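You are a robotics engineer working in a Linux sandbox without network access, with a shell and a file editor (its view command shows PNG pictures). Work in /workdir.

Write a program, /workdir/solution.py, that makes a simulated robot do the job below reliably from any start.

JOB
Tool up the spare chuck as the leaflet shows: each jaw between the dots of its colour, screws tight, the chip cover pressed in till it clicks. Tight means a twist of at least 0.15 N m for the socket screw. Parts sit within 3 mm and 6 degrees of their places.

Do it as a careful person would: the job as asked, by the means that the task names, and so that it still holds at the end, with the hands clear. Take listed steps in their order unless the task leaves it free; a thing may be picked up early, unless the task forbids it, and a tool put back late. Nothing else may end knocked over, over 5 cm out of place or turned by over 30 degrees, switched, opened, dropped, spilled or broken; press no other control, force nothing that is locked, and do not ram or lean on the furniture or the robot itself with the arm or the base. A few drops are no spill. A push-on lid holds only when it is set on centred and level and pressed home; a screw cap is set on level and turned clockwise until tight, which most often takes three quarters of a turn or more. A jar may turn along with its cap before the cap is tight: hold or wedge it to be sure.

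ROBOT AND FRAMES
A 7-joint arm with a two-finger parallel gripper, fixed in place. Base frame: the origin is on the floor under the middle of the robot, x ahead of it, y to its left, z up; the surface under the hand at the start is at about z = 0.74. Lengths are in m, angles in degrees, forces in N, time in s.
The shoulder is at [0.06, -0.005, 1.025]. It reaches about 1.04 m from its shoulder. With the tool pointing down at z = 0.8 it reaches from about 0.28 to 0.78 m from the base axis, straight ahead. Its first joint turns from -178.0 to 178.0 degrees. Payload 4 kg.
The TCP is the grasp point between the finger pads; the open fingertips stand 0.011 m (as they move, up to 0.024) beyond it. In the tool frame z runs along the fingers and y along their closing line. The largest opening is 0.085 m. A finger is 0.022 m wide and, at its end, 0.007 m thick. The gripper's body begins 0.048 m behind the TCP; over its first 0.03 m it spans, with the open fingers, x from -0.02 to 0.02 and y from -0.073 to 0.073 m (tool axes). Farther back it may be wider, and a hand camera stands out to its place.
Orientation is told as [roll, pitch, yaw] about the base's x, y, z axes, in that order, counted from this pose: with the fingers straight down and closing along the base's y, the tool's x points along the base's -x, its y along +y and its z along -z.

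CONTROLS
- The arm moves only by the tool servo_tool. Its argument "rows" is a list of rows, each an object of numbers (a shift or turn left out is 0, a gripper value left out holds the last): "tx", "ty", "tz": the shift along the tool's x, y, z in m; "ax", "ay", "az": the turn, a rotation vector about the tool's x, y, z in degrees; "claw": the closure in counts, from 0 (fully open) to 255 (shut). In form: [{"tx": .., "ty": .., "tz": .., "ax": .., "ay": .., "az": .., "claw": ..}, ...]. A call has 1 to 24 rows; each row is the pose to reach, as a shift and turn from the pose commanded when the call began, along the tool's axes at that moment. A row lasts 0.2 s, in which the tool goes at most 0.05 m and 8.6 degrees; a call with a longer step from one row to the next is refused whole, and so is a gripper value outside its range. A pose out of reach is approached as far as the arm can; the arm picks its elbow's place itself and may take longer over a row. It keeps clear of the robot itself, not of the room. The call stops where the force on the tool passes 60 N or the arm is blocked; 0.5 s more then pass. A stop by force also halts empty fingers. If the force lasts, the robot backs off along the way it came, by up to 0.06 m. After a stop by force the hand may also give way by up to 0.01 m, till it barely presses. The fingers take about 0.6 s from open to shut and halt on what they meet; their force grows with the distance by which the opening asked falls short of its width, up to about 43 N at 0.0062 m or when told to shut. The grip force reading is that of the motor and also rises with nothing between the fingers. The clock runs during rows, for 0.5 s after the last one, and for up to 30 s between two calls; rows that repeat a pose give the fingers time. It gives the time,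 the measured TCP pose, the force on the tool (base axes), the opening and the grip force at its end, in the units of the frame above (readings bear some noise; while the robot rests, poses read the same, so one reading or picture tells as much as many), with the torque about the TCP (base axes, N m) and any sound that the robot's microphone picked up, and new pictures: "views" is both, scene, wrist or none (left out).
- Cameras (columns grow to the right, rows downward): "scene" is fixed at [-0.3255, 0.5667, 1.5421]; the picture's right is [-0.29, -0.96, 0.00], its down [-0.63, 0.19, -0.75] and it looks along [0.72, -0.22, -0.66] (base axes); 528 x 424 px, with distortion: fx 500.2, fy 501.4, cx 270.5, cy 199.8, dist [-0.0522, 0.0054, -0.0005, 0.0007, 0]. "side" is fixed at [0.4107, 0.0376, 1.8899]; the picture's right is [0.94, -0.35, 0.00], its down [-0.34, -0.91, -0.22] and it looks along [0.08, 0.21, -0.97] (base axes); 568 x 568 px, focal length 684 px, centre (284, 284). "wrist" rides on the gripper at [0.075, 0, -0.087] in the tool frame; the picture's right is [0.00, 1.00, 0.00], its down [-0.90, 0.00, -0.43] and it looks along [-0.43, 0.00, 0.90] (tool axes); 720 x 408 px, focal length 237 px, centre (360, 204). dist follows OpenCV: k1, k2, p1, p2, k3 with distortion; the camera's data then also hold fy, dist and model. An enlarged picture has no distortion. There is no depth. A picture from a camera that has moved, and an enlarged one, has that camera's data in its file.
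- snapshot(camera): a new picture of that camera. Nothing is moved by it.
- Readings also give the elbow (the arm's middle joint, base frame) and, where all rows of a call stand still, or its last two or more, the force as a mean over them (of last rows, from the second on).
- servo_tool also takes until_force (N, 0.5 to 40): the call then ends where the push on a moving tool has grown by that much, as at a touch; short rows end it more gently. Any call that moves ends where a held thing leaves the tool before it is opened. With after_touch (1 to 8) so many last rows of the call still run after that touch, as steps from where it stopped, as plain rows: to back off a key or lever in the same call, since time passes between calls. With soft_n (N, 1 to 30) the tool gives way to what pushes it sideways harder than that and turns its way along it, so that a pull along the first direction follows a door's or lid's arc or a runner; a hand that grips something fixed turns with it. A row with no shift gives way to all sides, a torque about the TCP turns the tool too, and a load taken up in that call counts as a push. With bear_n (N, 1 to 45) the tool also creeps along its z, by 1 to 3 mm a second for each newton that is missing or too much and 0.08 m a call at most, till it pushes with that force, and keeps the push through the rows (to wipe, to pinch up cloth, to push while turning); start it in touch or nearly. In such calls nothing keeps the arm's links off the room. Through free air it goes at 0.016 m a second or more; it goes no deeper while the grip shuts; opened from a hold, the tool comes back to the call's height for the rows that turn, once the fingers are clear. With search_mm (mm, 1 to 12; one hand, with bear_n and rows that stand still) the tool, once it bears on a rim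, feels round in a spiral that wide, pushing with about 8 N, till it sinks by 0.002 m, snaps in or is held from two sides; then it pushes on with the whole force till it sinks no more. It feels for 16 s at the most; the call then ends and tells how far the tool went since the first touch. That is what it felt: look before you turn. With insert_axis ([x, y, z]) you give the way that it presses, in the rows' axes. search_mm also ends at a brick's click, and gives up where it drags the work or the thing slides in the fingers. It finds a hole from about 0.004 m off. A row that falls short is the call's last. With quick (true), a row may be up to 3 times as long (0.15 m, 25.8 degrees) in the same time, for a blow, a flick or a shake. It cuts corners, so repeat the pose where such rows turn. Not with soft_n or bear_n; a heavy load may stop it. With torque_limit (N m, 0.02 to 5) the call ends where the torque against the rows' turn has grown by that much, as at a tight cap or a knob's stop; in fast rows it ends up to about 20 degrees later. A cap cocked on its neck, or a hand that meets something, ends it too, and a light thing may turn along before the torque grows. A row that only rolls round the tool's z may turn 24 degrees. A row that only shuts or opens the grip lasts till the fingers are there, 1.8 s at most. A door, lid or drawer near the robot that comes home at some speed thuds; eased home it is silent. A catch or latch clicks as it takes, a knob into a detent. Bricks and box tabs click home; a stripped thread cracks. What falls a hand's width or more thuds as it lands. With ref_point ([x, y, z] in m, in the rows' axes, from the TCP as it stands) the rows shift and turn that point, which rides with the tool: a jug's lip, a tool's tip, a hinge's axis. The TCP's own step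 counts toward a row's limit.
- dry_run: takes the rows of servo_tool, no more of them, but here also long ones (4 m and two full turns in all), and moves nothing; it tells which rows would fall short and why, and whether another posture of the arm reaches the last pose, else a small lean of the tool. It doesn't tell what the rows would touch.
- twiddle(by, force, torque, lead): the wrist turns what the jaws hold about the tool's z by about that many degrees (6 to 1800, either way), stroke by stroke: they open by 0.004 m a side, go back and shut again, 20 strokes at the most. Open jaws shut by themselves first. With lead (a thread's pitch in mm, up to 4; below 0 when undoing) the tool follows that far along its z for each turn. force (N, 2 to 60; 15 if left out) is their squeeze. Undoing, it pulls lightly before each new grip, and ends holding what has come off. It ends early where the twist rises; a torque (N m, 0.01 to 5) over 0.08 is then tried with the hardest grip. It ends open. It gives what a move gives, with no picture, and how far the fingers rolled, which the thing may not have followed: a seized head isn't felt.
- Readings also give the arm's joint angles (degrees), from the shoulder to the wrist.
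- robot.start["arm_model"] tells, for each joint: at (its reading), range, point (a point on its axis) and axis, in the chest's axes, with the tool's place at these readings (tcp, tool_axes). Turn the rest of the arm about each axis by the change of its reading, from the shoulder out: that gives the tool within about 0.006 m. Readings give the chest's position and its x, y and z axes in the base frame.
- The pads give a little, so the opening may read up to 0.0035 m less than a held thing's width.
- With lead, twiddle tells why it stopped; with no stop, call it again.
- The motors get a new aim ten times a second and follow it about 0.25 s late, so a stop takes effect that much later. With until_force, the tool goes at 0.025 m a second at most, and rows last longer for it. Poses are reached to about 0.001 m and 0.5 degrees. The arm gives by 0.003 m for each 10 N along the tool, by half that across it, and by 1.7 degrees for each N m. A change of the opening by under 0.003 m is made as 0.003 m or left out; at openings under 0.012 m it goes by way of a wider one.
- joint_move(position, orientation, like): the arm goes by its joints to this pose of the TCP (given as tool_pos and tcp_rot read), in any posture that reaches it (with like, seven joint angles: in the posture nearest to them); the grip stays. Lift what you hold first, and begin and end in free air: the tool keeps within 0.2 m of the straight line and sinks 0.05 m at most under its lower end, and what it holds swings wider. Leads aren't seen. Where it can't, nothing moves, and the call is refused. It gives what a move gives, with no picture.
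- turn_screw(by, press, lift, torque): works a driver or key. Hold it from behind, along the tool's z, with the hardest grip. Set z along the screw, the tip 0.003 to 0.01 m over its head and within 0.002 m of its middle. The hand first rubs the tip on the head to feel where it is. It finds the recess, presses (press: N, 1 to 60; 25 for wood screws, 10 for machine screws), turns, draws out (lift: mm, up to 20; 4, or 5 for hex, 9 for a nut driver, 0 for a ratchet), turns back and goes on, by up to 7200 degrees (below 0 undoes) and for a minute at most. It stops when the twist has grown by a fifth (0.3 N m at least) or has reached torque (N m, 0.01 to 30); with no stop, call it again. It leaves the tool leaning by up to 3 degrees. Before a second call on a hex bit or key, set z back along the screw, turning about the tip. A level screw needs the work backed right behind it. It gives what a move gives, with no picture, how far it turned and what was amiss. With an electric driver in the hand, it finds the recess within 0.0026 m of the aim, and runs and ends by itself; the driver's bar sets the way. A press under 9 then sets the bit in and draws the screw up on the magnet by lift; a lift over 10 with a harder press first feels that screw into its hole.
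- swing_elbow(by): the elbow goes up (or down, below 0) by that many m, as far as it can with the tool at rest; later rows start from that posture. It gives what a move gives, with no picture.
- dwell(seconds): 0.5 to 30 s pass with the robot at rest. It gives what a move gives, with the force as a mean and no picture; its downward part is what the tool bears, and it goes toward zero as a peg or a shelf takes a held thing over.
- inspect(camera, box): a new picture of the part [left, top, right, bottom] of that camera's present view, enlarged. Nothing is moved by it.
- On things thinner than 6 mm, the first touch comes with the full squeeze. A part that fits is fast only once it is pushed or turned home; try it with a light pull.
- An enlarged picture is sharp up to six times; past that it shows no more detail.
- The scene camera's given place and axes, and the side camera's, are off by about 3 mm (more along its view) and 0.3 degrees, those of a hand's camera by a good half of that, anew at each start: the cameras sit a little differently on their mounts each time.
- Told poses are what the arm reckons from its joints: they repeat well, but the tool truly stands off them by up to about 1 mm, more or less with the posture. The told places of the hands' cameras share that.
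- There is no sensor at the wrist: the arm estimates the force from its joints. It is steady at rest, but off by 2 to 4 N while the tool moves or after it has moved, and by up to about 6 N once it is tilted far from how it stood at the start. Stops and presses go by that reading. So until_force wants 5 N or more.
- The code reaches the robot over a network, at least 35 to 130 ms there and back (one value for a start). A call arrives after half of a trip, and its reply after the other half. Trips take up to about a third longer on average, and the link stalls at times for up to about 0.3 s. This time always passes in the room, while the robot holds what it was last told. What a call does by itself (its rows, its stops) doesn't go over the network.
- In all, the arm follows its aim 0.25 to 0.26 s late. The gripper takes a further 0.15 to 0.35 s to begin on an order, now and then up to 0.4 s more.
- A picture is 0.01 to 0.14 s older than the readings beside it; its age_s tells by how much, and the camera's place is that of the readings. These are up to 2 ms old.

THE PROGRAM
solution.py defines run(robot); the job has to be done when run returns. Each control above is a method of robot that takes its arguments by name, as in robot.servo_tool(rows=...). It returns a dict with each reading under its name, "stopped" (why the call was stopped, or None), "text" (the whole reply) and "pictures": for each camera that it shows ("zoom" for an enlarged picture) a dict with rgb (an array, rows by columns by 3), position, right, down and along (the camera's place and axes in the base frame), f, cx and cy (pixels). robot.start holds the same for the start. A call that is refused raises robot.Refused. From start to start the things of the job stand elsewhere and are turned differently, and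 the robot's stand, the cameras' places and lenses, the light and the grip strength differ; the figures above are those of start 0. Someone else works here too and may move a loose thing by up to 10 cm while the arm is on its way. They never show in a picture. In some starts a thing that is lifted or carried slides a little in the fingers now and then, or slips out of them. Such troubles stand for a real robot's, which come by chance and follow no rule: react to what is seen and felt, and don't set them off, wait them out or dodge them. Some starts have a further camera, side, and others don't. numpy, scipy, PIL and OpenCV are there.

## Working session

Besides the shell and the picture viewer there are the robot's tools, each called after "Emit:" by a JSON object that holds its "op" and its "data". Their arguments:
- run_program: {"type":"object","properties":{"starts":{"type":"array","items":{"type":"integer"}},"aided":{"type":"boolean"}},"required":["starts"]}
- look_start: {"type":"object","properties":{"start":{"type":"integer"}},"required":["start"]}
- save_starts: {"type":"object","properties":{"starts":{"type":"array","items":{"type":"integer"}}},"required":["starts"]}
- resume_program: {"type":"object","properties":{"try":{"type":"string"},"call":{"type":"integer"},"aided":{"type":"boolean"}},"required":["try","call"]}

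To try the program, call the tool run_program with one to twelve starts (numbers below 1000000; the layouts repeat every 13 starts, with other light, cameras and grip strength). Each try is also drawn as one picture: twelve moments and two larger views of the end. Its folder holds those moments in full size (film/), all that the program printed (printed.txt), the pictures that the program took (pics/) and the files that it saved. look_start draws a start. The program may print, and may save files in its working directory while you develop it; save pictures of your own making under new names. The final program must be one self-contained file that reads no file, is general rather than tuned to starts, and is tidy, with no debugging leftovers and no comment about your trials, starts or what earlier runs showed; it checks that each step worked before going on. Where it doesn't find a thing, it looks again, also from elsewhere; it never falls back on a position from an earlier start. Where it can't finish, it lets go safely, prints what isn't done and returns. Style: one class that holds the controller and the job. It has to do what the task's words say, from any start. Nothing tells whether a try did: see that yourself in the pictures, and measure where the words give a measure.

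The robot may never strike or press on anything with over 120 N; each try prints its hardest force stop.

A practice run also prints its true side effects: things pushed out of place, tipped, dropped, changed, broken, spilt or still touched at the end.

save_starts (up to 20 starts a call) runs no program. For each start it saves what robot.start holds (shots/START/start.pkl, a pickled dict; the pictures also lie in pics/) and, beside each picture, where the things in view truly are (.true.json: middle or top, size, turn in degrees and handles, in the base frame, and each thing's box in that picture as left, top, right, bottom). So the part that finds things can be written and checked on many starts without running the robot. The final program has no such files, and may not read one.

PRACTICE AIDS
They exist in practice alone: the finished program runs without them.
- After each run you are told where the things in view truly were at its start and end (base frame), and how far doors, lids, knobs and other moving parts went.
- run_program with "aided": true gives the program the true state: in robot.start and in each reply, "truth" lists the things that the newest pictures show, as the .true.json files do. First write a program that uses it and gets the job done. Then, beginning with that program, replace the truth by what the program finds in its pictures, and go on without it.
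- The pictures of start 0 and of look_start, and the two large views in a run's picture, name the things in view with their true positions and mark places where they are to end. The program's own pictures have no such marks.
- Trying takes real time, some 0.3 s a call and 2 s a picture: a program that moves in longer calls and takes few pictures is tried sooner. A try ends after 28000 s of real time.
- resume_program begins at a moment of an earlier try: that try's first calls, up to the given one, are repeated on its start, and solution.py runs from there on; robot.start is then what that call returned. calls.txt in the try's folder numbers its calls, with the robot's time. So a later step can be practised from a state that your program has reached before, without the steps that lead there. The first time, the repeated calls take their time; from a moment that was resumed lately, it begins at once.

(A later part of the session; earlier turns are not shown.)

```bash
cd /workdir; cat src/c_vision.py
```

```text
    # ------------------------------------------------------------ pictures

    def develop(self, picture, tool, opening):
        """A picture with the hand's pose, prepared for finding edges and colours."""
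        rgb = picture["rgb"].astype(np.float32)
        red, green, blue = cv2.split(np.log(cv2.GaussianBlur(rgb, (0, 0), 0.8) + 6))
        tone = np.dstack([red - green, blue - green, green])
        sample = tone[::4, ::4]
        woody = (np.abs(sample[..., :2] - self.wood[:2]) < (0.08, 0.11)).all(2)
        wood = np.median(sample[woody], axis=0) if woody.mean() > 0.2 else self.wood
        if self.chuck is None:
            self.wood = wood
        u, v, light = cv2.split((tone - wood).astype(np.float32))
        neutral = (v > 0.2) & (v < 0.5) & (u < -0.08)
        colours = {
            "red": (u > 0.3) & (u + v > 0.28),
            "orange": (u > 0.27) & (u + v < 0.28),
            "blue": (v > 0.5) & (u < -0.3),
            "yellow": ((v < -0.24) & (u < 0.27)) | ((u + 0.5 * v < -0.15) & (v < 0.24) & (light > 0.2)),
            "dark": (neutral & (light < -0.1)) | ((light < -1.0) & (np.abs(v - 0.2) < 0.35) & (u < 0.25)),
            "grey": neutral & (light > -0.25),
            "wood": (np.abs(u + 0.4 * v) < 0.08) & (np.abs(v) < 0.19) & (light > -0.9),
            "paper": (v > 0.12) & (u < -0.1) & (light > 0.2),
        }
        return Record(tool=tool, fingers=(finger_shape(opening), tool), colours=colours, focal=picture["f"],
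                      centre=np.array([picture["cx"], picture["cy"]]) - 0.5, size=np.array(rgb.shape[1::-1]),
                      soft=cv2.GaussianBlur(np.sqrt(rgb), (0, 0), 0.9))

    def eye(self, view):
        return (view.tool @ self.mount)[:3, 3]

    def project(self, view, points):
        local = apply(inv(view.tool @ self.mount), points)
        return local[..., :2] / np.maximum(local[..., 2:], 0.01) * view.focal + view.centre

    def locate(self, view, pixel, height):
        """The point at this height that a pixel shows."""
        camera = view.tool @ self.mount
        ray = camera[:3, :3] @ np.r_[(pixel - view.centre) / view.focal, 1]
        return camera[:3, 3] + ray * (height - camera[2, 3]) / min(ray[2], -0.05)

    def in_sight(self, view, points, blockers=()):
        """Which points lie in the picture, with neither a finger nor one of the blockers in front."""
        pixels = self.project(view, points)
        seen = ((pixels > 3) & (pixels < view.size - 4)).all(1)
        eye = self.eye(view)
        for form, at in (view.fingers, *blockers):
            back = inv(at)
            seen[seen] = free_way(form, apply(back, eye), apply(back, points[seen]), 0.7 * MM) == 1
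        return seen

    def silhouette(self, view, things, grow=0):
        """The mask of the pixels that some placed shapes cover."""
        mask = np.zeros(view.size[::-1], np.uint8)
        for form, at in things:
            for corners in form.corners:
                pixels = self.project(view, apply(at, corners)).clip(-9000, 9000)
                hull = cv2.convexHull(pixels.round().astype(np.int32))
                cv2.fillConvexPoly(mask, hull, 1)
                if grow:
                    cv2.polylines(mask, [hull], True, 1, 2 * grow)
        return mask > 0

    def colour_at(self, views, colour, points, blockers=()):
        """For each point, how many of these pictures show it in this colour, and how many show it at all."""
        hits, sights = np.zeros((2, len(points)))
        for view in views:
            seen = self.in_sight(view, points, blockers)
            columns, rows = self.project(view, points[seen]).round().astype(int).T
            hits[seen] += view.colours[colour][rows, columns]
            sights += seen
        return hits, sights

    def colour_share(self, views, part, at, blockers):
        """How much of the upper side of a part, so placed, these pictures show in its colour."""
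        hits, sights = self.colour_at(views, KINDS[part.kind].colour, upper_side(part.form, at), blockers)
        return hits.sum() / max(1, sights.sum())

    def bare_share(self, views, spot, radii):
        """How much of these circles (mm) round a point some picture shows as bare bench."""
        points = spot + np.vstack([ring(circle(radius, sides=12), 0) for radius in radii]) * MM
        return np.mean(self.colour_at(views, "wood", points)[0] > 0)

    # ------------------------------------------------------------ fitting shapes to edges

    def outline(self, view, form, at, blockers=()):
        """Points on the visible edges of a placed shape, and the edges' directions."""
        eye = apply(inv(at), self.eye(view))
        sight = eye - form.points
        left, right = (sight * form.left).sum(1) > 0, (sight * form.right).sum(1) > 0
        keep = (left != right) | (left & form.crease)
        keep[keep] = free_way(form, eye, form.points[keep], -0.15 * MM) == 1
        keep[keep] = self.in_sight(view, apply(at, form.points[keep]), blockers)
        return apply(at, form.points[keep]), form.tangents[keep] @ at[:3, :3].T

    def probe(self, view, form, at, axes, blockers):
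        """Edge pixels, their normals, and how they move with the shape (6) and the camera mount (6)."""
        points, tangents = self.outline(view, form, at, blockers)
        pixels = self.project(view, points)
        runs = self.project(view, points + 1e-4 * tangents) - pixels
        normals = runs[:, ::-1] * (1, -1) / np.maximum(norm(runs, axis=1), 1e-9)[:, None]
        slope = np.stack([((self.project(view, points + 1e-5 * axis) - pixels) * normals).sum(1) / 1e-5
                          for axis in np.eye(3)], 1)
        columns = []
        for frame, sign in ((axes, 1), (view.tool @ self.mount, -1)):
            moment = np.radians(np.cross(points - frame[:3, 3], slope))
            columns += [sign * slope @ frame[:3, :3], sign * moment @ frame[:3, :3]]
        return pixels, normals, np.hstack(columns)

    @staticmethod
    def contrast(view, pixels, normals, offsets):
        """The picture's contrast across each edge, at these offsets along its normal."""
        step = offsets[1] - offsets[0]
        offsets = np.r_[offsets[0] - step, offsets, offsets[-1] + step]
        line = pixels[:, None] + offsets[:, None] * normals[:, None]
        side = normals[:, None, ::-1] * (1.2, -1.2)
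        values = sum(cv2.remap(view.soft, (line + k * side).astype(np.float32), None, cv2.INTER_LINEAR,
                               borderMode=cv2.BORDER_REPLICATE) for k in (-1, 0, 1)) / 3
        return norm(values[:, 2:] - values[:, :-2], axis=2)

    def fit(self, views, form, guess, slack, axes=None, blockers=(), calibrate=False):
        """Moves a shape until its edges lie on those of the pictures.

        slack tells how unsure the guess is, along (mm) and about (degrees) the axes, which are upright
        and through the shape's middle unless given. Returns the pose and the share of its edges found.
        """
        axes = pose(apply(guess, form.middle)) if axes is None else axes
        mount_slack = (2, 2, 2, 0.3, 0.3, 0.3) if calibrate else (0,) * 6
        sigma = np.r_[slack, mount_slack] * np.tile(np.repeat((MM, 1), 3), 2)
        mount, state, share = self.mount, np.zeros(12), 0.0
        at = guess
        for scale, span in ((1, 0), (0.3, 0), (0, 3), (0, 2), (0, 1.5)):
            probes = [(view, *self.probe(view, form, at, axes, blockers)) for view in views]
            probes = [probe for probe in probes if len(probe[1])]
            if sum(len(probe[1]) for probe in probes) < 12:
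                break
            slopes = np.vstack([probe[3] for probe in probes]) * sigma
            span = span or np.clip(2.5 * scale * np.sqrt((slopes ** 2).sum(1).mean()), 3, 80)
            offsets = np.linspace(-span, span, 2 * int(min(2 * span, 24)) + 1)
            strength = np.vstack([self.contrast(*probe[:3], offsets) for probe in probes])
            if scale:
                state += self.vote(slopes, offsets, strength, scale, state)
            else:
                change, share = self.adjust(slopes, offsets, strength, state)
                state += change
            move = state * sigma
            at = axes @ twisted(move[:3], move[3:6]) @ inv(axes) @ guess
            self.mount = mount @ twisted(move[6:9], move[9:])
        return at, share

    @staticmethod
    def vote(slopes, offsets, strength, scale, state):
        """Of many trial moves, the one that brings the most edge points onto contrast."""
        some = slice(None, None, 1 + len(slopes) // 300)
        merit = cv2.GaussianBlur((strength / (strength + 0.6))[some], (9, 1), 1.5)
        merit = np.pad(merit, ((0, 0), (1, 1)), constant_values=np.median(merit))
        trials = np.random.default_rng(0).normal(size=(1200, 12)) * np.linspace(0, 1.3 * scale, 1200)[:, None] ** 0.5
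        trials *= (scale / 1.3) ** 0.5 * slopes.any(0)
        index = np.rint((slopes[some] @ trials.T - offsets[0]) / (offsets[1] - offsets[0])).astype(int)
        score = np.take_along_axis(merit, index.clip(-1, len(offsets)) + 1, 1).mean(0)
        return trials[np.argmax(score - 0.003 * ((trials + state) ** 2).sum(1))]

    @staticmethod
    def adjust(slopes, offsets, strength, state):
        """The least-squares move onto the nearest contrast peaks, and the share of points that fit it."""
        rows = np.arange(len(slopes))
        peak = np.argmax((strength * np.exp(-0.5 * (offsets / offsets[-1]) ** 2))[:, 1:-1], 1) + 1
        before, top, after = (strength[rows, peak + k] for k in (-1, 0, 1))
        found = (top > 0.1) & (top >= before) & (top >= after)
        error = offsets[peak] + 0.25 * ((before - after) / np.minimum(before - 2 * top + after, -1e-6)).clip(-1, 1)
        change = np.zeros(12)
        for _ in range(4):
            weight = found * top / (top + 0.2) / (1 + ((error - slopes @ change) / (0.3 * offsets[-1])) ** 2)
            weighted = slopes.T * weight * 0.3
            change = np.linalg.solve(weighted @ slopes + np.eye(12), weighted @ error - state)
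        return change, np.mean(found & (np.abs(error - slopes @ change) < 1))

    # ------------------------------------------------------------ finding the fixed things

    @staticmethod
    def blobs(mask):
        """Area, centre and box (left, top, width, height) of each patch in a mask."""
        _, _, stats, centres = cv2.connectedComponentsWithStats(mask.astype(np.uint8), connectivity=4)
        return [(stat[4], centre, stat[:4]) for stat, centre in zip(stats[1:], centres[1:]) if stat[4] >= 12]

    def dot_pairs(self, view):
        """For each pair of like dots: its colour, and the chuck's centre and station angle that it suggests."""
        pairs = []
        for colour in ("red", "blue", "yellow"):
            dots = []
            for area, pixel, _ in self.blobs(view.colours[colour]):
                dot = self.locate(view, pixel, self.bench + 0.07)
                if 0.005 < np.sqrt(area) * norm(dot - self.eye(view)) / view.focal < 0.018:
                    dots.append(dot)
            for first, second in permutations(dots, 2):
                if abs(norm(second - first) - 0.05) < 0.004:
                    angle = heading(second - first) - 90
                    pairs.append((colour, (first + second) / 2 - 0.064 * along(angle), angle))
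        return pairs

    def spot_chuck(self, views):
        """The chuck's pose and the angle of each colour's station on it, or None."""
        pairs = [pair for view in views for pair in self.dot_pairs(view)]
        for _, centre, angle in pairs:
            stations = {colour: 120 * round(wrapped(turn - angle) / 120) for colour, other, turn in pairs
                        if norm(other - centre) < 0.015 and abs(wrapped(3 * (turn - angle))) < 25}
            if len(set(stations.values())) == 3:
                at, share = self.fit(views, CHUCK, pose(centre, yaw=angle), (4, 4, 0, 0, 0, 3))
                if share > 0.15:
                    return at, stations
        return None

    def chart(self, views, colour, height, blockers=()):
        """Outlines of the patches of the plane at this height that most pictures show in this colour."""
        steps = np.arange(-0.55, 0.55, 0.003)
        cells = np.dstack([*np.meshgrid(steps, steps), np.zeros((len(steps),) * 2)]) + (*self.chuck[:2, 3], height)
        total, seen = np.zeros((2, *cells.shape[:2]))
        for view in views:
            layer = view.colours[colour].astype(np.uint8)
            layer[self.silhouette(view, [(CHUCK, self.chuck)], 3)] = 0
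            layer[self.silhouette(view, [view.fingers, *blockers], 3) | view.colours["orange"]] = 2
            value = cv2.remap(layer, self.project(view, cells).astype(np.float32), None, cv2.INTER_NEAREST,
                              borderValue=2)
            total += value == 1
            seen += value < 2
        mask = cv2.morphologyEx((total > 0.6 * seen).astype(np.uint8), cv2.MORPH_OPEN, np.ones((2, 2)))
        contours = cv2.findContours(mask, cv2.RETR_EXTERNAL, cv2.CHAIN_APPROX_NONE)[0]
        return [cells[line[:, 0, 1], line[:, 0, 0], :2].astype(np.float32) for line in contours]

    def best_fit(self, views, form, guesses, slack):
        """The best fit from several guesses, as a list that is empty if there is no fair one."""
        fits = [self.fit(views, form, guess, slack, blockers=[(CHUCK, self.chuck)]) for guess in guesses]
        return [(form, at) for at, share in sorted(fits, key=lambda fit: -fit[1])[:1] if share > 0.1]

    def find_fixtures(self, views):
        """The parts holder, the hex key in its holder and the leaflet, as placed shapes."""
        fixtures = []
        for form, height, size in ((HOLDER, 0.02, (0.104, 0.15)), (HEX_KEY, 0.04, (0.08, 0.09))):
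            guesses = []
            for patch in self.chart(views, "blue", self.bench + height):
                centre, sides, angle = cv2.minAreaRect(patch)
                if np.abs(np.sort(sides) - size).max() < 0.03:
                    guesses += [pose((*centre, self.bench), yaw=angle + turn) for turn in (0, 90)]
            if form is HEX_KEY:  # its holder is nearly square: the handle tells its turn
                handle = np.linspace((-0.03, 0, 0.111), (0.03, 0, 0.111), 13)
                guesses = sorted(guesses, key=lambda at: self.colour_at(views, "orange", apply(at, handle))[0].sum())[-1:]
            fixtures += self.best_fit(views, form, guesses, (5, 5, 0, 0, 0, 4))
        patches = [patch for patch in self.chart(views, "paper", self.bench) if norm(np.ptp(patch, axis=0)) > 0.1]
        guesses = []
        if patches:
            hull = cv2.convexHull(np.vstack(patches))
            hull = cv2.approxPolyDP(hull, 0.008, True)[:, 0].astype(float)
            for first, second in zip(hull, np.roll(hull, 1, 0)):
                yaw = heading(second - first) + 180
                if norm(second - first) > 0.15 and apply(inv(pose((*first, 0), yaw=yaw)), self.chuck[:3, 3])[1] < 0:
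                    guesses += [pose((*end, self.bench), yaw=yaw) @ pose((side * 0.21, 0, 0))
                                for end, side in ((first, -1), (second, 1))]
        return fixtures + self.best_fit(views, LEAFLET, guesses, (8, 4, 0, 0, 0, 2))

    def find_spots(self, views):
        """Points on the open bench, within easy reach, where a part may be set down."""
        spots = [np.r_[self.shoulder[:2], self.bench] + radius * along(heading(self.chuck[:3, 3] - self.shoulder) + turn)
                 for radius, turn in product((0.42, 0.47, 0.52, 0.57, 0.62), range(-60, 61, 5))]
        return [spot for spot in spots if self.bare_share(views, spot, (15, 30, 50)) == 1]

    # ------------------------------------------------------------ finding the parts

    def placings(self, view, kind, signed, box, floor, rest):
        """Where in the box a part so resting covers a mask best: one placing, and one turned well away from it."""
        form, half = KINDS[kind].form, 22
        rested = resting(form, *rest)
        pixel = box[:2] + (box[2:] - 1) / 2
        height = floor + apply(rested, form.middle)[2]
        spot = self.locate(view, pixel, height)
        reach = np.ptp(self.project(view, spot + form.radius * np.vstack([np.eye(3), -np.eye(3)])), axis=0).max() / 2
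        scale = min(1.5, 16 / reach)
        size = (box[2:] * scale / 2).astype(int) + half + 4
        patch = cv2.warpAffine(signed, np.c_[np.eye(2) * scale, size - pixel * scale], tuple(2 * size + 1))
        solids = [apply(rested, corners) for corners in form.corners]
        if form is KEY:  # its sides mirror the bench: only the upper face is grey
            solids = [corners[corners[:, 2] > corners[:, 2].max() - MM] for corners in solids]
        results = []
        for yaw in range(0, 1 if KINDS[kind].same is ANY_YAW and lean(rested) < 1 else 180 if form is KEY else 360, 15):
            at = pose((*spot[:2], floor), yaw=yaw)
            inside = np.zeros((2 * half + 1,) * 2, np.uint8)
            for corners in solids:
                pixels = (self.project(view, apply(at, corners)) - pixel) * scale + half
                cv2.fillConvexPoly(inside, cv2.convexHull(np.rint(pixels * 16).astype(np.int32)), 1, shift=4)
            rim = cv2.dilate(inside, np.ones((5, 5))) - inside
            kernel = (inside / max(1, inside.sum()) - rim / max(1, rim.sum())).astype(np.float32) / 2
            _, match, _, corner = cv2.minMaxLoc(cv2.matchTemplate(patch, kernel, cv2.TM_CCORR))
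            results.append((match, yaw, at, pixel + (np.array(corner) + half - size) / scale))
        results.sort(key=lambda result: -result[0])
        others = [result for result in results if abs(wrapped(result[1] - results[0][1])) > 60]
        return [Record(kind=kind, form=form, match=match, usual=rest in KINDS[kind].rests[:1], rough=False,
                       at=shifted(at @ rested, self.locate(view, centre, height) - spot))
                for match, _, at, centre in results[:1] + others[:1]]

    def holder_holes(self):
        """The bottoms of the parts holder's holes."""
        return [apply(at, (x * MM, y * MM, 0.006)) for form, at in self.fixtures if form is HOLDER
                for x, y in HOLDER_HOLES]

    def holder_hole(self, point, within):
        return next((hole for hole in self.holder_holes() if norm((hole - point)[:2]) < within), None)

    def explain(self, view, colour, signed, box, blockers):
        """The part that explains a patch of colour best, or None."""
        spot = self.locate(view, box[:2] + box[2:] / 2, self.bench + 0.03)
        hole = self.holder_hole(spot, 0.014)
        raised = any(form is HOLDER and distance(form, apply(inv(at), [spot - 0.02 * UP]))[0] < 0
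                     for form, at in self.fixtures)
        options = [option for kind, traits in KINDS.items() if traits.colour == colour for rest in traits.rests
                   for option in self.placings(view, kind, signed, box, self.bench + 0.02 * raised, rest)]
        if colour == "dark" and hole is not None:
            options = [option for option in options if option.usual]
            for option in self.placings(view, "screw", signed, box, hole[2], (0, 0)):
                option.at, option.match = pose(hole), option.match + 0.2
                options.append(option)
        options.sort(key=lambda option: -option.match - 0.1 * option.usual)
        parts = [option for option in options[:5] if option.match > max(0.5, options[0].match - 0.15)
                 and self.confirm(view, option, blockers)]
        return max(parts, key=lambda part: part.score, default=None)

    def confirm(self, view, part, blockers):
        """Fits a supposed part to the picture's edges and scores it; false if it cannot be there."""
        points = apply(part.at, part.form.points[::4])
        depth = min(distance(form, apply(inv(at), points)).min() for form, at in blockers)
        if depth < -0.005 and self.holder_hole(part.at[:3, 3], 0.001) is None:
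            return False
        if self.in_sight(view, points, blockers).mean() < 0.45:
            return False
        part.at, part.share = self.fit([view], part.form, part.at, (1.5, 1.5, 0, 0, 0, 5), blockers=blockers)
        part.score = part.match + part.share + 0.12 * part.usual
        return part.share > 0.2 and part.score > 1.0

    @staticmethod
    def bench_mask(view):
        """The pixels that surely lie within the bench's edges."""
        wood = cv2.morphologyEx(view.colours["wood"].astype(np.uint8), cv2.MORPH_OPEN, np.ones((5, 5)))
        mask = np.zeros_like(wood)
        if lines := cv2.findContours(wood, cv2.RETR_EXTERNAL, cv2.CHAIN_APPROX_SIMPLE)[0]:
            cv2.fillConvexPoly(mask, cv2.convexHull(max(lines, key=cv2.contourArea)), 1)
        return cv2.erode(mask, np.ones((5, 5))) > 0

    def detect(self, view):
        """All loose parts that a picture shows."""
        blockers = self.obstacles(loose=False) + [(part.form, part.at) for part in self.loose if part.rough]
        covered = self.silhouette(view, [view.fingers, *(thing for thing in blockers if thing[0] is not HOLDER)], 2)
        holder = self.silhouette(view, [thing for thing in blockers if thing[0] is HOLDER], 3)
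        drab = ((view.colours["dark"] | view.colours["grey"]) & ~covered).astype(np.uint8)
        _, labels, stats, centres = cv2.connectedComponentsWithStats(drab, connectivity=4)
        floor = np.array([self.patch_width(view, stat[4], centre) > 0.07 for stat, centre in zip(stats, centres)])
        floor = (cv2.dilate(floor[labels] * drab, np.ones((5, 5))) > 0) & ~self.bench_mask(view)
        ground = view.colours["wood"] | (view.colours["blue"] & holder)
        parts = []
        for colour in ("red", "blue", "yellow", "dark", "grey"):
            mask = view.colours[colour]
            masked = mask & (covered | floor | (holder & (colour == "blue")))
            if colour == "grey":
                masked |= mask & self.silhouette(view, [(part.form, part.at) for part in parts], 2)
            tried = set()
            while True:
                signed = np.where(mask, ~masked, -1.0 * ground).astype(np.float32)
                boxes = [box for area, pixel, box in self.blobs(mask & ~masked)
                         if 0.007 < self.patch_width(view, area, pixel) < 0.08 and tuple(box) not in tried]
                tried |= {tuple(box) for box in boxes}
                fresh = [part for box in boxes if (part := self.explain(view, colour, signed, box, blockers))]
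                if not fresh:
                    break
                masked |= self.silhouette(view, [(part.form, part.at) for part in fresh], 3) & mask
                parts += fresh
        return [part for part in parts if norm(part.at[:2, 3] - self.shoulder[:2]) < 1.0]

    def track(self, view, part, least_edges, least_colour):
        """Corrects a known part's pose from a picture; false if too little of its edges or colour is there."""
        blockers = self.obstacles(but=part)
        part.at, share = self.fit([view], part.form, part.at, (1, 1, 0, 0, 0, 2), blockers=blockers)
        return share > least_edges and self.colour_share([view], part, part.at, blockers) > least_colour

    def patch_width(self, view, area, pixel):
        """The side of the square, on the bench, that covers as many pixels."""
        spot = self.locate(view, pixel, self.bench + 0.015)
        return np.sqrt(area) * apply(inv(view.tool @ self.mount), spot)[2] / view.focal

    def newcomers(self, view, before):
        """The mask of unknown things that have come onto the chuck since an earlier picture from the same place."""
        square = apply(self.chuck, ring(circle(80, sides=4), 0) * MM)
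        warp = cv2.getPerspectiveTransform(*(self.project(one, square).astype(np.float32) for one in (before, view)))
        old = cv2.warpPerspective(before.soft, warp, view.size.tolist(), borderMode=cv2.BORDER_REPLICATE)
        now, then = (norm(np.dstack(np.gradient(soft, axis=(0, 1))), axis=2) for soft in (view.soft, old))
        fresh = now - 1.3 * cv2.dilate(then, np.ones((5, 5))) > 0.22
        fresh &= ~self.silhouette(view, [view.fingers, *self.obstacles()[1:]], 4)
        fresh = cv2.morphologyEx(fresh.astype(np.uint8), cv2.MORPH_CLOSE, np.ones((9, 9)))
        for line in cv2.findContours(fresh, cv2.RETR_EXTERNAL, cv2.CHAIN_APPROX_SIMPLE)[0]:
            cv2.fillConvexPoly(fresh, cv2.convexHull(line), 1)
        return fresh.astype(np.float32)

    def fit_anyhow(self, kind, views, spots):
        """A part that lies at one of these points, leaning in any way, in a list that is empty if none fits."""
        form, things = KINDS[kind].form, self.obstacles()
        fits = [(pose(spot, yaw=yaw) @ resting(form, *rest), 0) for spot in spots for rest in KINDS[kind].rests
                for yaw in range(0, 1 if KINDS[kind].same is ANY_YAW and rest[1] == 0 else 360, 30)]

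        def merit(fit):
            return fit[1] * np.mean([self.in_sight(view, apply(fit[0], form.every), things) for view in views]) ** 0.5
        for slack in ((4, 4, 4, 8, 8, 12), (3, 3, 4, 12, 12, 8), (2, 2, 2, 6, 6, 6)):
            fits = sorted((self.fit(views, form, at, slack, blockers=things) for at, _ in fits), key=merit)[::-1][:6]
        parts = [Record(kind=kind, form=form, at=at, score=share, rough=True) for at, share in fits]
        return [part for part in parts if part.score > 0.15 and self.colour_share(views, part, part.at, things) > 0.5
                and all(distance(other, apply(inv(at), [middle(part)]))[0] > 0 for other, at in things)][:1]

    def strays(self, kind, views):
        """A part that lies on or against the chuck, in a list: its shape is fitted where things are new."""
        tops = apply(self.chuck, np.mgrid[-120:121:2, -120:121:2, 80:81].reshape(3, -1).T * MM)
        fall = (self.bench - tops[0, 2]) * UP
        share = np.min([free_way(form, apply(inv(at), tops), apply(inv(at), tops + fall))
                        for form, at in self.obstacles()], axis=0)
        floor = (tops + share[:, None] * fall).reshape(121, 121, 3)
        news = sum(cv2.remap(self.newcomers(view, before), self.project(view, floor + 0.012 * UP).astype(np.float32),
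                             None, cv2.INTER_LINEAR) for view, before in zip(views, self.bare_views))
        news, high = cv2.GaussianBlur(news, (0, 0), KINDS[kind].form.radius / MM / 5), floor[..., 2] > self.bench + 0.05
        return self.fit_anyhow(kind, views, [floor[level][news[level].argmax()] for level in (high, ~high)
                                             if news[level].max() > 1.2])

    def suspects(self, kind, views):
        """Points on the bench that show a kind's colour where no known thing is; the likeliest in size come first."""
        size = KINDS[kind].form.radius
        patches = self.chart(views, KINDS[kind].colour, self.bench + 0.01, self.obstacles()[1:])
        circles = [cv2.minEnclosingCircle(patch) for patch in patches]
        spots = [np.r_[centre, self.bench] for centre, radius in sorted(circles, key=lambda one: abs(one[1] - size))
                 if 0.3 * size < radius < 1.6 * size and 0.3 < norm(centre - self.shoulder[:2]) < 0.85]
        return [spot for spot in spots if self.bare_share(views, spot, (size / MM + 5, size / MM + 15)) > 0.6]

    def obstacles(self, loose=True, but=None):
        """The placed shapes on the bench."""
        parts = self.fitted() + (self.loose if loose else [])
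        fixed = [] if self.chuck is None else [(CHUCK, self.chuck), *self.fixtures]
        return fixed + [(part.form, part.at) for part in parts if part is not but]
```

```bash
cd /workdir; cat src/d_motion.py src/e_plan.py
```

```text
    # ------------------------------------------------------------ the arm

    def read(self, reply):
        self.reply = reply
        self.tool = pose(reply["tool_pos"], *reply["tcp_rot"]) @ TOOL_DOWN
        self.heard += reply.get("text", "").partition("heard:")[2].partition("\n")[0]
        return reply

    def joints(self, tools):
        """Joint angles with the elbow on top, for one tool pose or many, and whether the arm is at ease there."""
        upper, fore, hand = self.links
        tools = np.reshape(tools, (-1, 4, 4))
        wrist = tools[:, :3, 3] - hand * tools[:, :3, 2] - self.shoulder
        span = norm(wrist, axis=1)
        bend = np.arccos(((span ** 2 - upper ** 2 - fore ** 2) / (2 * upper * fore)).clip(-1, 1))
        lift = np.arccos(wrist[:, 2] / span) - np.arctan2(fore * np.sin(bend), upper + fore * np.cos(bend))
        base = np.arctan2(wrist[:, 1], wrist[:, 0])
        forearm = Rotation.from_euler("ZY", np.c_[base, lift + bend]).as_matrix()
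        rest = forearm.transpose(0, 2, 1) @ tools[:, :3, :3]
        angles = np.degrees(np.c_[base, lift, 0 * base, bend, -np.arctan2(rest[:, 1, 2], rest[:, 0, 2]),
                                  np.arccos(rest[:, 2, 2].clip(-1, 1)), np.arctan2(rest[:, 2, 1], rest[:, 2, 0])])
        low, high = (-102, -100, -1, 20, -100, 18, -160), (102, 110, 1, 138, 100, 110, 160)
        return angles, ((angles > low) & (angles < high)).all(1)

    def posture(self, angles):
        """The tool pose at these joint angles, with the elbow on top."""
        base, lift, _, bend, roll, nod, turn = angles
        frame = pose(self.shoulder, pitch=lift, yaw=base)
        upper, fore, hand = (length * UP for length in self.links)
        frame = frame @ pose(upper, pitch=bend) @ pose(fore, pitch=nod, yaw=-roll)
        return frame @ pose(hand, yaw=180 - turn)

    def within_reach(self, tool, inward=0.0):
        """The pose, drawn toward the robot by this much, or by as much as the arm needs to reach it."""
        wrist = tool[:3, 3] - self.links[2] * tool[:3, 2] - self.shoulder
        longest = np.sqrt(max(0.04, (0.98 * sum(self.links[:2])) ** 2 - wrist[2] ** 2))
        return shifted(tool, -along(heading(wrist)) * max(inward, norm(wrist[:2]) - longest))

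    def send(self, poses, claws=None, start=None, **options):
        """One servo call through these poses. start is the pose last commanded, where that is known."""
        start = self.tool if start is None else start
        steps = [np.r_[step[:3, 3].round(4), turn_of(step).round(1)] for step in inv(start) @ np.array(poses)]
        rows = [dict(zip(("tx", "ty", "tz", "ax", "ay", "az"), step.tolist())) for step in steps]
        for index, counts in (claws or {}).items():
            rows[index]["claw"] = counts
        reply = self.read(self.robot.servo_tool(rows=rows, **options))
        self.commanded = self.tool if reply["stopped"] else start @ twisted(steps[-1][:3], steps[-1][3:])
        return reply

    def follow(self, corners, step=0.045, opening=None, **options):
        """Moves along straight lines through these poses and comes to rest. False if it was stopped."""
        path, start = [self.tool], self.tool
        for corner in corners:
            first = path[-1]
            move = inv(first) @ corner
            count = int(max(norm(move[:3, 3]) / step, norm(turn_of(move)) / 8.3)) + 1
            path += [first @ twisted(move[:3, 3] * k / count, turn_of(move) * k / count) for k in range(1, count + 1)]
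        path, claws = path[1:] + path[-1:], None if opening is None else {0: claw(opening)}
        for index in range(0, len(path), 21):
            if self.send(path[index:index + 21], claws, start, **options)["stopped"]:
                return False
            start = self.commanded
        return True

    def set_fingers(self, opening):
        return self.read(self.robot.servo_tool(rows=[{"claw": claw(opening)}]))["opening"]

    def bear(self, force, rows=3, **options):
        """Pushes straight down with this force."""
        down = (-self.tool[2, :3]).tolist()
        return self.read(self.robot.servo_tool(rows=[{}] * rows, bear_n=force, insert_axis=down, **options))

    def ease(self):
        """Takes the push off whatever the tool bears on."""
        for _ in range(3):
            push = self.reply["wrist_force"][2]
            if push < 6:
                return
            self.follow([shifted(self.tool, UP * min(0.008, (push - 2) * 0.4 * MM))])

    # ------------------------------------------------------------ keeping clear

    @staticmethod
    def room(tool, boxes, things):
        """The gap between the hand's boxes and some placed shapes, up to 0.03 m."""
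        centres, halves = boxes.mean(1), np.ptp(boxes, axis=1) / 2
        corners = apply(tool, box_corners(boxes))
        gap = 0.03
        for form, at in things:
            into_hand = inv(tool) @ at
            near = norm((np.abs(apply(into_hand, form.middle) - centres) - halves).clip(0), axis=1) < form.radius + gap
            if near.any():
                points = apply(into_hand, form.points)[:, None]
                gap = min(gap, (np.abs(points - centres[near]) - halves[near]).max(2).min(),
                          distance(form, apply(inv(at), corners[near].reshape(-1, 3))).min())
        return gap

    def burden(self, opening=None):
        """The boxes of the hand and of what it holds."""
        boxes = hand_boxes(self.reply["opening"] if opening is None else opening)
        if self.held is None:
            return boxes
        corners = apply(self.held.hold, self.held.form.every)
        return np.vstack([boxes, [(corners.min(0), corners.max(0))]])

    def route(self, goal, boxes):
        """Poses that lead to the goal: up, across on a way that is free of the known things, and down."""
        things = self.obstacles()
        corners = box_corners(boxes).reshape(-1, 3)
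        best = (-1, None)
        for level, inward in sorted(product((0.06, 0.09, 0.115, 0.14, 0.18, 0.29), (0, 0.08, 0.16)), key=sum):
            ends = [self.within_reach(shifted(end, UP * max(0, self.bench + level - apply(end, corners)[:, 2].min())),
                                      inward) for end in (self.tool, goal)]
            first, last = self.joints(ends)[0]
            first[6] += 360 * round((self.reply["joint angles"][6] - first[6]) / 360)
            fine = [self.posture(first + (last - first) * share) for share in np.linspace(0, 1, 9)]
            steps = [inv(a) @ b for a, b in zip(fine, fine[1:])]
            count = int(8 * max(max(norm(step[:3, 3]) / 0.042, norm(turn_of(step)) / 7.9) for step in steps)) + 1
            path = []
            for share in np.linspace(0, 1, count + 1):
                tool = self.posture(first + (last - first) * share)
                tool[2, 3] = (1 - share) * ends[0][2, 3] + share * ends[1][2, 3]
                tool[2, 3] += max(0, self.bench + level - apply(tool, corners)[:, 2].min())
                path.append(self.within_reach(tool))
            gap = min(self.room(tool, boxes, things) for tool in path)
            for end, top in ((self.tool, path[0]), (goal, path[-1])):
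                legs = [shifted(end, (top - end)[:3, 3] * share) for share in (0.15, 0.3, 0.5, 0.75)]
                if min(self.room(tool, boxes, things) for tool in legs) < min(0.004, self.room(end, boxes, things) - MM):
                    gap = min(gap, 0)
            best = max(best, (gap, path), key=lambda option: option[0])
            if gap > 0.018:
                break
        if best[0] < 0.003:
            raise RuntimeError("there is no free way for the hand")
        moves = [tool for tool, before in zip(best[1], [self.tool] + best[1]) if np.abs(tool - before).max() > MM]
        return moves + [goal]

    def mend_posture(self):
        """Keeps the arm as the planning assumes it: the elbow on top, and the upper arm not rolled over."""
        azimuth = heading(self.tool[:3, 3] - self.links[2] * self.tool[:3, 2] - self.shoulder)
        if abs((self.reply["elbow"] - self.shoulder) @ along(azimuth + 90)) > 0.07:
            self.read(self.robot.swing_elbow(by=0.3))
        if abs(self.reply["joint angles"][2]) > 90:
            high = np.r_[self.shoulder[:2], self.bench + 0.32] + 0.42 * along(azimuth)
            self.follow([self.within_reach(shifted(self.tool, UP * max(0, high[2] - self.tool[2, 3])))])
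            like = self.joints(pose(high, yaw=azimuth - 90) @ TOOL_DOWN)[0][0]
            self.read(self.robot.joint_move(position=high.tolist(), orientation=[0, 0, float(azimuth - 90)],
                                            like=like.tolist()))

    def go(self, goal, opening=None):
        """Travels to a pose in free air."""
        self.mend_posture()
        widest = None if opening is None else max(opening, self.reply["opening"])
        arrived = self.follow(self.route(goal, self.burden(widest)), 0.025 if self.held else 0.045, opening)
        self.check_hold()
        if not arrived or norm((self.tool - goal)[:3, 3]) > 0.015 or norm(turn_of(inv(goal) @ self.tool)) > 5:
            raise RuntimeError("the arm did not arrive: " + str(self.reply["stopped"]))

    def align(self, goal, point):
        """Brings a point that rides with the tool exactly to its place, taking up the joints' play from one side."""
        lead = 0.002 * along(heading(goal[:3, 3] - self.shoulder) + 90) + 0.005 * UP
        self.follow([shifted(goal, lead)])
        for share in (0.5, 0):
            self.follow([shifted(self.tool, apply(goal, point) + share * lead - apply(self.tool, point))])

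    # ------------------------------------------------------------ looking

    def picture(self, box):
        reply = self.robot.inspect(camera="wrist", box=[int(side) for side in box])
        return self.develop(reply["pictures"]["zoom"], self.tool, self.reply["opening"])

    def look(self, point, radius):
        """An enlarged picture of what lies within a radius of a point."""
        local = apply(inv(self.tool @ self.mount), point)
        half = np.clip(CAMERA_FOCAL * radius / local[2], 34, 204) * CAMERA_SIZE / CAMERA_SIZE[1]
        centre = np.clip(local[:2] / local[2] * CAMERA_FOCAL + CAMERA_SIZE / 2, half, CAMERA_SIZE - half)
        return self.picture(np.r_[centre - half, centre + half])

    def view_from(self, point, height, yaw, offset=0.03):
        """Moves to where the camera sees a point from above, with the hand turned as near to this yaw as it can."""
        boxes, things = hand_boxes(FULL_OPENING), self.obstacles()
        for turn, rise in product(sorted(range(-180, 180, 20), key=abs), (0, 0.06, 0.14)):
            tool = pose(point + (height + rise) * UP, yaw=yaw + turn) @ TOOL_DOWN @ pose((-offset, 0, 0))
            tool = self.within_reach(tool)
            if self.joints(tool)[1][0] and self.room(tool, boxes, things) > 0.02:
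                return self.go(tool, FULL_OPENING)
        raise RuntimeError("there is no place to look from")

    def yaw(self):
        """The hand's present turn about the vertical."""
        return heading(self.tool[:3, 1]) - 90

    def circle_chuck(self, radius=0.115):
        """Pictures of the chuck from all round."""
        centre, views = self.chuck[:3, 3], []
        for index, turn in enumerate(range(-150, 151, 60)):
            self.view_from(centre, 0.1 + 0.03 * (index % 2), heading(centre - self.shoulder) + 180 + turn, 0.055)
            views.append(self.look(centre - 0.01 * UP, radius))
        return views

    def circle_point(self, point):
        """Pictures of the bench round a point, from three sides."""
        point, views = np.r_[point[:2], self.bench + 0.02], []
        for turn in (-110, 0, 110):
            self.view_from(point, 0.15, heading(point - self.shoulder) + 180 + turn, 0.04)
            views.append(self.look(point, 0.11))
        return views

    def sweep(self, azimuths, radius=0.58):
        """Pictures of the bench from a high arc round the robot."""
        views = []
        for azimuth in (azimuth for azimuth in azimuths if abs(azimuth) < 97):
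            place = np.r_[self.shoulder[:2], self.bench + 0.31] + radius * along(azimuth)
            self.go(self.within_reach(pose(place, yaw=azimuth - 90) @ TOOL_DOWN), FULL_OPENING)
            views.append(self.picture((130, 0, 630, 283)))
        return views

    def review(self, views):
        """Brings the list of loose parts up to date with some pictures; returns the parts that they show."""
        found = []
        for part in sorted((part for view in views for part in self.detect(view)), key=lambda part: -part.score):
            if not any(clash(part, other) for other in found):
                found.append(part)
        blockers = self.obstacles(loose=False)

        def gone(part):
            shows = [view for view in views if self.in_sight(view, apply(part.at, part.form.every), blockers).all()]
            return any(clash(part, other) for other in found) or any(
                view.colours["wood"][self.silhouette(view, [(part.form, part.at)])].mean() > 0.85 for view in shows)
        self.loose = found + [part for part in self.loose if not gone(part)]
        return found

    def survey(self):
        """Finds the chuck, the other fixed things and the parts, and calibrates the camera on the chuck."""
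        scene = self.robot.start["pictures"]["scene"]
        watched = scene["position"] + scene["along"] * (BENCH - scene["position"][2]) / scene["along"][2]
        azimuths = heading(watched - self.shoulder) + np.arange(-48, 49, 16)
        azimuths = azimuths[::-1] if heading(self.tool[:3, 3]) > azimuths.mean() else azimuths
        views = self.sweep(azimuths)
        found = self.spot_chuck(views)
        if not found:
            views = self.sweep(range(-96, 97, 16), 0.55)
            found = self.spot_chuck(views)
        if not found:
            raise RuntimeError("the chuck was not found")
        self.chuck, self.stations = found
        self.fixtures = self.find_fixtures(views)
        self.bare_views = self.circle_chuck()
        for _ in range(2):
            self.chuck, share = self.fit(self.bare_views, CHUCK, self.chuck, (2, 2, 0.5, 0, 0, 1), self.chuck,
                                         calibrate=True)
        if share < 0.25:
            raise RuntimeError("the chuck could not be measured")
        self.bench = self.chuck[2, 3] - 0.07
        self.fixtures, self.spots = self.find_fixtures(views), self.find_spots(views)
        self.review(views)

    # ------------------------------------------------------------ choosing a grasp

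    @staticmethod
    def closing_lines(at, axis):
        """The directions in which the fingers may close on an axis of a part; nearly level ones are made level."""
        if axis is not None:
            lines = [at[:3, axis]]
        elif lean(at) < 15:
            lines = [at[:3, :3] @ along(angle) for angle in range(0, 180, 15)]
        else:
            level = along(heading(at[:3, 2]) + 90)
            lines = [Rotation.from_rotvec(roll * at[:3, 2], degrees=True).apply(level) for roll in (0, 25, -25)]
        return [along(heading(line)) if abs(line[2]) < 0.17 else line for line in lines if abs(line[2]) < 0.7]

    def grasps(self, part):
        """Ways to take a part as it lies: (cost, tool pose, width, the spot pinched in the part's frame)."""
        floor = apply(part.at, part.form.every)[:, 2].min() + 1.4 * MM
        for rank, (axis, width, first, last, reaches) in enumerate(KINDS[part.kind].grips):
            face = np.array(list(product(*(np.unique(np.linspace(*ends, 7)) for ends in zip(first, last))))) * MM
            points, width = apply(part.at, face), width * MM
            slides = [0] if axis is None and lean(part.at) < 15 else np.arange(-3, 4) * 3.5 * MM
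            for line, side, tilt in product(self.closing_lines(part.at, axis), (1, -1), TILTS):
                frame = pose(points.mean(0), roll=np.degrees(np.arcsin(side * line[2])), yaw=heading(side * line) - 90)
                frame = frame @ pose(pitch=180 + tilt)
                across, _, deep = apply(inv(frame), points).T
                height = frame[2, 3] - floor - PAD * abs(frame[2, 0]) - (width / 2 + 0.007) * abs(line[2])
                for (order, reach), slide in product(enumerate(reaches), slides):
                    depth = min(deep.min() + reach * MM, (height + slide * frame[2, 0] - order * MM) / -frame[2, 2])
                    bite = np.minimum(depth - deep, PAD - np.abs(across - slide)) / MM
                    if bite.max() > 3.6:
                        cost = (10 * rank + 7 * order + 0.4 * abs(tilt) + 2 * abs(slide) / MM + 50 * abs(line[2])
                                + 10 * max(0, 6 - bite.max()))
                        tool = shifted(frame, frame[:3, :3] @ (slide, 0, depth - fingertip(width)))
                        yield cost, tool, width, face[bite > 0].mean(0)

    @staticmethod
    def rough_grasps(part):
        """Ways to get hold of a part anyhow, wherever the pads meet steep sides; in the same form."""
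        points = apply(part.at, part.form.points)
        heights = np.arange(points[:, 2].min() + 1.4 * MM, points[:, 2].max() - 0.004, 0.0025)[:12]
        for yaw, tilt, slide, height in product(range(0, 360, 15), TILTS[:9], (0, 4, -4, 8, -8), heights):
            frame = pose((*points.mean(0)[:2], height + PAD * np.sin(np.radians(abs(tilt)))), yaw=yaw)
            frame = frame @ pose((slide * MM, 0, 0), pitch=180 + tilt)
            across, span, deep = apply(inv(frame), points).T
            bite = np.minimum(-deep, PAD - np.abs(across))
            if bite.max() > 0.004 and (width := np.ptp(span[bite > 0])) - np.ptp(span[bite > 0.002]) < MM:
                tool = frame @ pose((0, span[bite > 0].min() + width / 2, -fingertip(width)))
                cost = (2 * width + 4 * (height - heights[0])) / MM + 0.4 * abs(tilt) + 2 * abs(slide)
                if 0.006 < width < 0.07:
                    yield cost, tool, width, part.form.points[bite > 0].mean(0)

    def grasp_room(self, part, tool, width):
        """The cost of a grasp's tightness, and the opening to come in with; an endless cost if it is blocked."""
        others, tip = self.obstacles(but=part), fingertip(width)
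        if apply(tool, box_corners(hand_boxes(width)))[..., 2].min() < self.bench + MM:
            return np.inf, None
        for extra, spare in ((0, 0.012), (12, 0.006)):
            boxes = hand_boxes(width + spare, tip)
            gap = self.room(tool, boxes, others)
            if gap < MM or self.room(tool, boxes, [(part.form, part.at)]) < MM:
                continue
            ways = [tool @ pose((0, 0, -back)) for back in (0.015, 0.04, 0.08)]
            ways += [shifted(tool, UP * rise) for rise in (0.015, 0.035)]
            gap = min(gap, *(self.room(way, boxes, others) for way in ways))
            if gap > MM:
                return extra + 4 * max(0, 6 - gap / MM), width + spare
        return np.inf, None

    def on_chuck(self, at):
        return norm((at - self.chuck)[:2, 3]) < 0.085

    def is_seat(self, place):
        """Whether a place is one into which a part slides: on the chuck, or a hole of the holder."""
        return self.on_chuck(place) or self.holder_hole(place[:3, 3], MM) is not None

    def release_room(self, part, place, hold, width):
        """The cost of letting a part go at a place, and how far above it that must be; endless if it cannot be."""
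        boxes, others = hand_boxes(width + 0.005, fingertip(width)), self.obstacles(but=part)
        for drop in range(0, 1 + (KINDS[part.kind].drop if self.is_seat(place) else 6), 3):
            tool = shifted(place @ inv(hold), drop * MM * UP)
            gap = apply(tool, box_corners(boxes))[..., 2].min() - self.bench
            for rise in (0, 0.015, 0.04):
                gap = min(gap, self.room(shifted(tool, UP * rise), boxes, others)) if gap > 0.8 * MM else gap
            if gap > 0.8 * MM:
                return 3 * max(0, 4 - gap / MM) + 4 * drop, drop * MM
        return np.inf, 0

    def plan(self, part, places, limit, suits=lambda index: True):
        """The best grasp, under a limit of cost, that takes a part to one of these poses that suits, or None."""
        grasps = list(self.rough_grasps(part) if part.rough else self.grasps(part)) if places else []
        if not grasps:
            return None
        costs, tools, widths, spots = map(np.array, zip(*grasps))
        angles, fine = self.joints(tools)
        lifted, backed = tools.copy(), tools @ pose((0, 0, -0.08))
        lifted[:, 2, 3] += 0.035
        fine &= self.joints(lifted)[1] & self.joints(backed)[1]
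        costs = costs + 0.04 * np.abs(angles[:, 6] - self.reply["joint angles"][6])
        for before in self.failed:
            likeness = np.abs((tools[:, :3, :3] * before[:3, :3]).sum(1)).min(1)
            costs += 30 * (likeness > 0.99) * (norm((tools - before)[:, :3, 3], axis=1) < 0.02)
        same = [pose(part.form.middle, *turn) @ pose(-part.form.middle)
                for turn in KINDS[part.kind].same[:1 if part.rough else None]]
        seats = np.array([place @ turn for place in places for turn in same])
        holds = inv(part.at) @ tools
        pairs = np.argwhere(fine[:, None] & (holds[:, :3, 2] @ seats[:, 2, :3].T < -0.45)
                            & (np.abs(holds[:, :3, 1] @ seats[:, 2, :3].T) < 0.3))
        picks, drops = pairs[np.random.default_rng(0).permutation(len(pairs))[:MOST_PAIRS]].T
        goals = seats[drops] @ holds[picks]
        if not len(goals):
            return None
        raised = goals.copy()
        raised[:, 2, 3] += 0.04
        there, fine = self.joints(goals)
        tilts = np.degrees(np.arccos(-goals[:, 2, 2].clip(-1, 1)))
        camera_low = (goals[:, 2, 0] < -0.3) & np.array([self.is_seat(seat) for seat in seats])[drops]
        totals = (costs[picks] + (0.8 + camera_low) * tilts + 1.5 * (tilts - 44).clip(0)
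                  + 0.04 * np.abs(there[:, 6] - angles[picks, 6]) + 0.3 * (45 - there[:, 3]).clip(0))
        totals[~(fine & self.joints(raised)[1])] = np.inf
        best, taking, leaving, suiting = Record(cost=limit), {}, {}, {}
        for index in np.argsort(totals):
            if totals[index] >= best.cost or len(taking) + len(leaving) > (500 if best.cost < limit else 2500):
                break
            pick, seat, which = picks[index], seats[drops[index]], drops[index] // len(same)
            if pick not in taking:
                taking[pick] = self.grasp_room(part, tools[pick], widths[pick])
            cost = totals[index] + taking[pick][0]
            if cost < best.cost and suiting.get(which, True):
                key = (goals[index].round(4) + 0.0).tobytes()
                if key not in leaving:
                    leaving[key] = self.release_room(part, seat, inv(holds[pick]), widths[pick])[0]
                if cost + leaving[key] < best.cost and which not in suiting:
                    suiting[which] = suits(which)
                if cost + leaving[key] < best.cost and suiting[which]:
                    best = Record(cost=cost + leaving[key], part=part, tool=tools[pick], width=widths[pick],
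                                  spot=spots[pick], opening=taking[pick][1], place=seat)
        return best if best.cost < limit else None

    def free_spots(self, part):
        """A few spots on the bench, well clear of everything else and not far from the part."""
        others = self.obstacles(but=part)

        def merit(spot):
            gap = min(distance(form, apply(inv(at), [spot + 0.01 * UP]))[0] for form, at in others)
            return min(gap, 0.09) - 0.1 * norm(spot - middle(part)) if gap > 0.045 else -1
        spots = []
        for spot in sorted(self.spots, key=merit, reverse=True):
            if merit(spot) > -1 and all(norm(spot - other) > 0.09 for other in spots):
                spots.append(spot)
        return spots[:3]

    def layings(self, part, tips):
        """Poses in which to let a part go, leaning by these angles, each with the pose in which it then rests."""
        traits = KINDS[part.kind]
        pairs = [[pose(spot, yaw=yaw) @ resting(part.form, roll, pitch + extra) for extra in (tip, 0)]
                 for (roll, pitch), tip, spot in product(traits.rests[:traits.steady], tips, self.free_spots(part))
                 for yaw in range(0, 1 if traits.same is ANY_YAW and pitch == tip == 0 else 360, 45)]
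        if part.form is SCREW:
            pairs += [[pose(hole)] * 2 for hole in self.holder_holes()
                      if all(norm((other.at[:3, 3] - hole)[:2]) > 0.03 for other in self.loose)]
        return pairs

    def detour(self, part, seat, limit, tips):
        """A grasp that takes a part to a place from which it gets to its seat more easily, or None."""
        pairs = self.layings(part, tips)
        places = [place for place, _ in pairs]
        upright = [place for place, rest in pairs if rest[2, 2] > 0.99 > part.at[2, 2]]

        def leads_on(index, goals):
            at, part.at = part.at, pairs[index][1]
            plan = self.plan(part, goals, limit - 20)
            part.at = at
            return plan is not None
        for goals in filter(None, ([seat], upright)):
            if plan := self.plan(part, places, limit + 60, lambda index: leads_on(index, goals)):
                return plan
        return None

    def rescue(self, part):
        """A rough grasp that takes a part, leaning as it does, to an open spot on the bench; or None."""
        part.rough = True
        lying = shifted(part.at, -np.r_[middle(part)[:2], apply(part.at, part.form.every)[:, 2].min()])
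        return self.plan(part, [pose(spot, yaw=yaw) @ lying for spot in self.free_spots(part)
                                for yaw in range(0, 360, 45)], np.inf)

    def best_plan(self, parts, seat, near=None):
        """The best way to get one of these parts to a seat, straight or by a detour; None if there is none."""
        for limit, tips in ((EASY, ()), (EASY, (0,)), (np.inf, ()), (np.inf, (0,)), (np.inf, (0, 35, -35))):
            plans = [self.detour(part, seat, limit, tips) if tips else self.plan(part, [seat], limit) for part in parts]
            plans = [plan for plan in plans if plan]
            if plans:
                return min(plans, key=lambda plan: plan.cost - 40 * plan.part.score
                           + (0 if near is None else 500 * norm(middle(plan.part) - near)))
        return None
```

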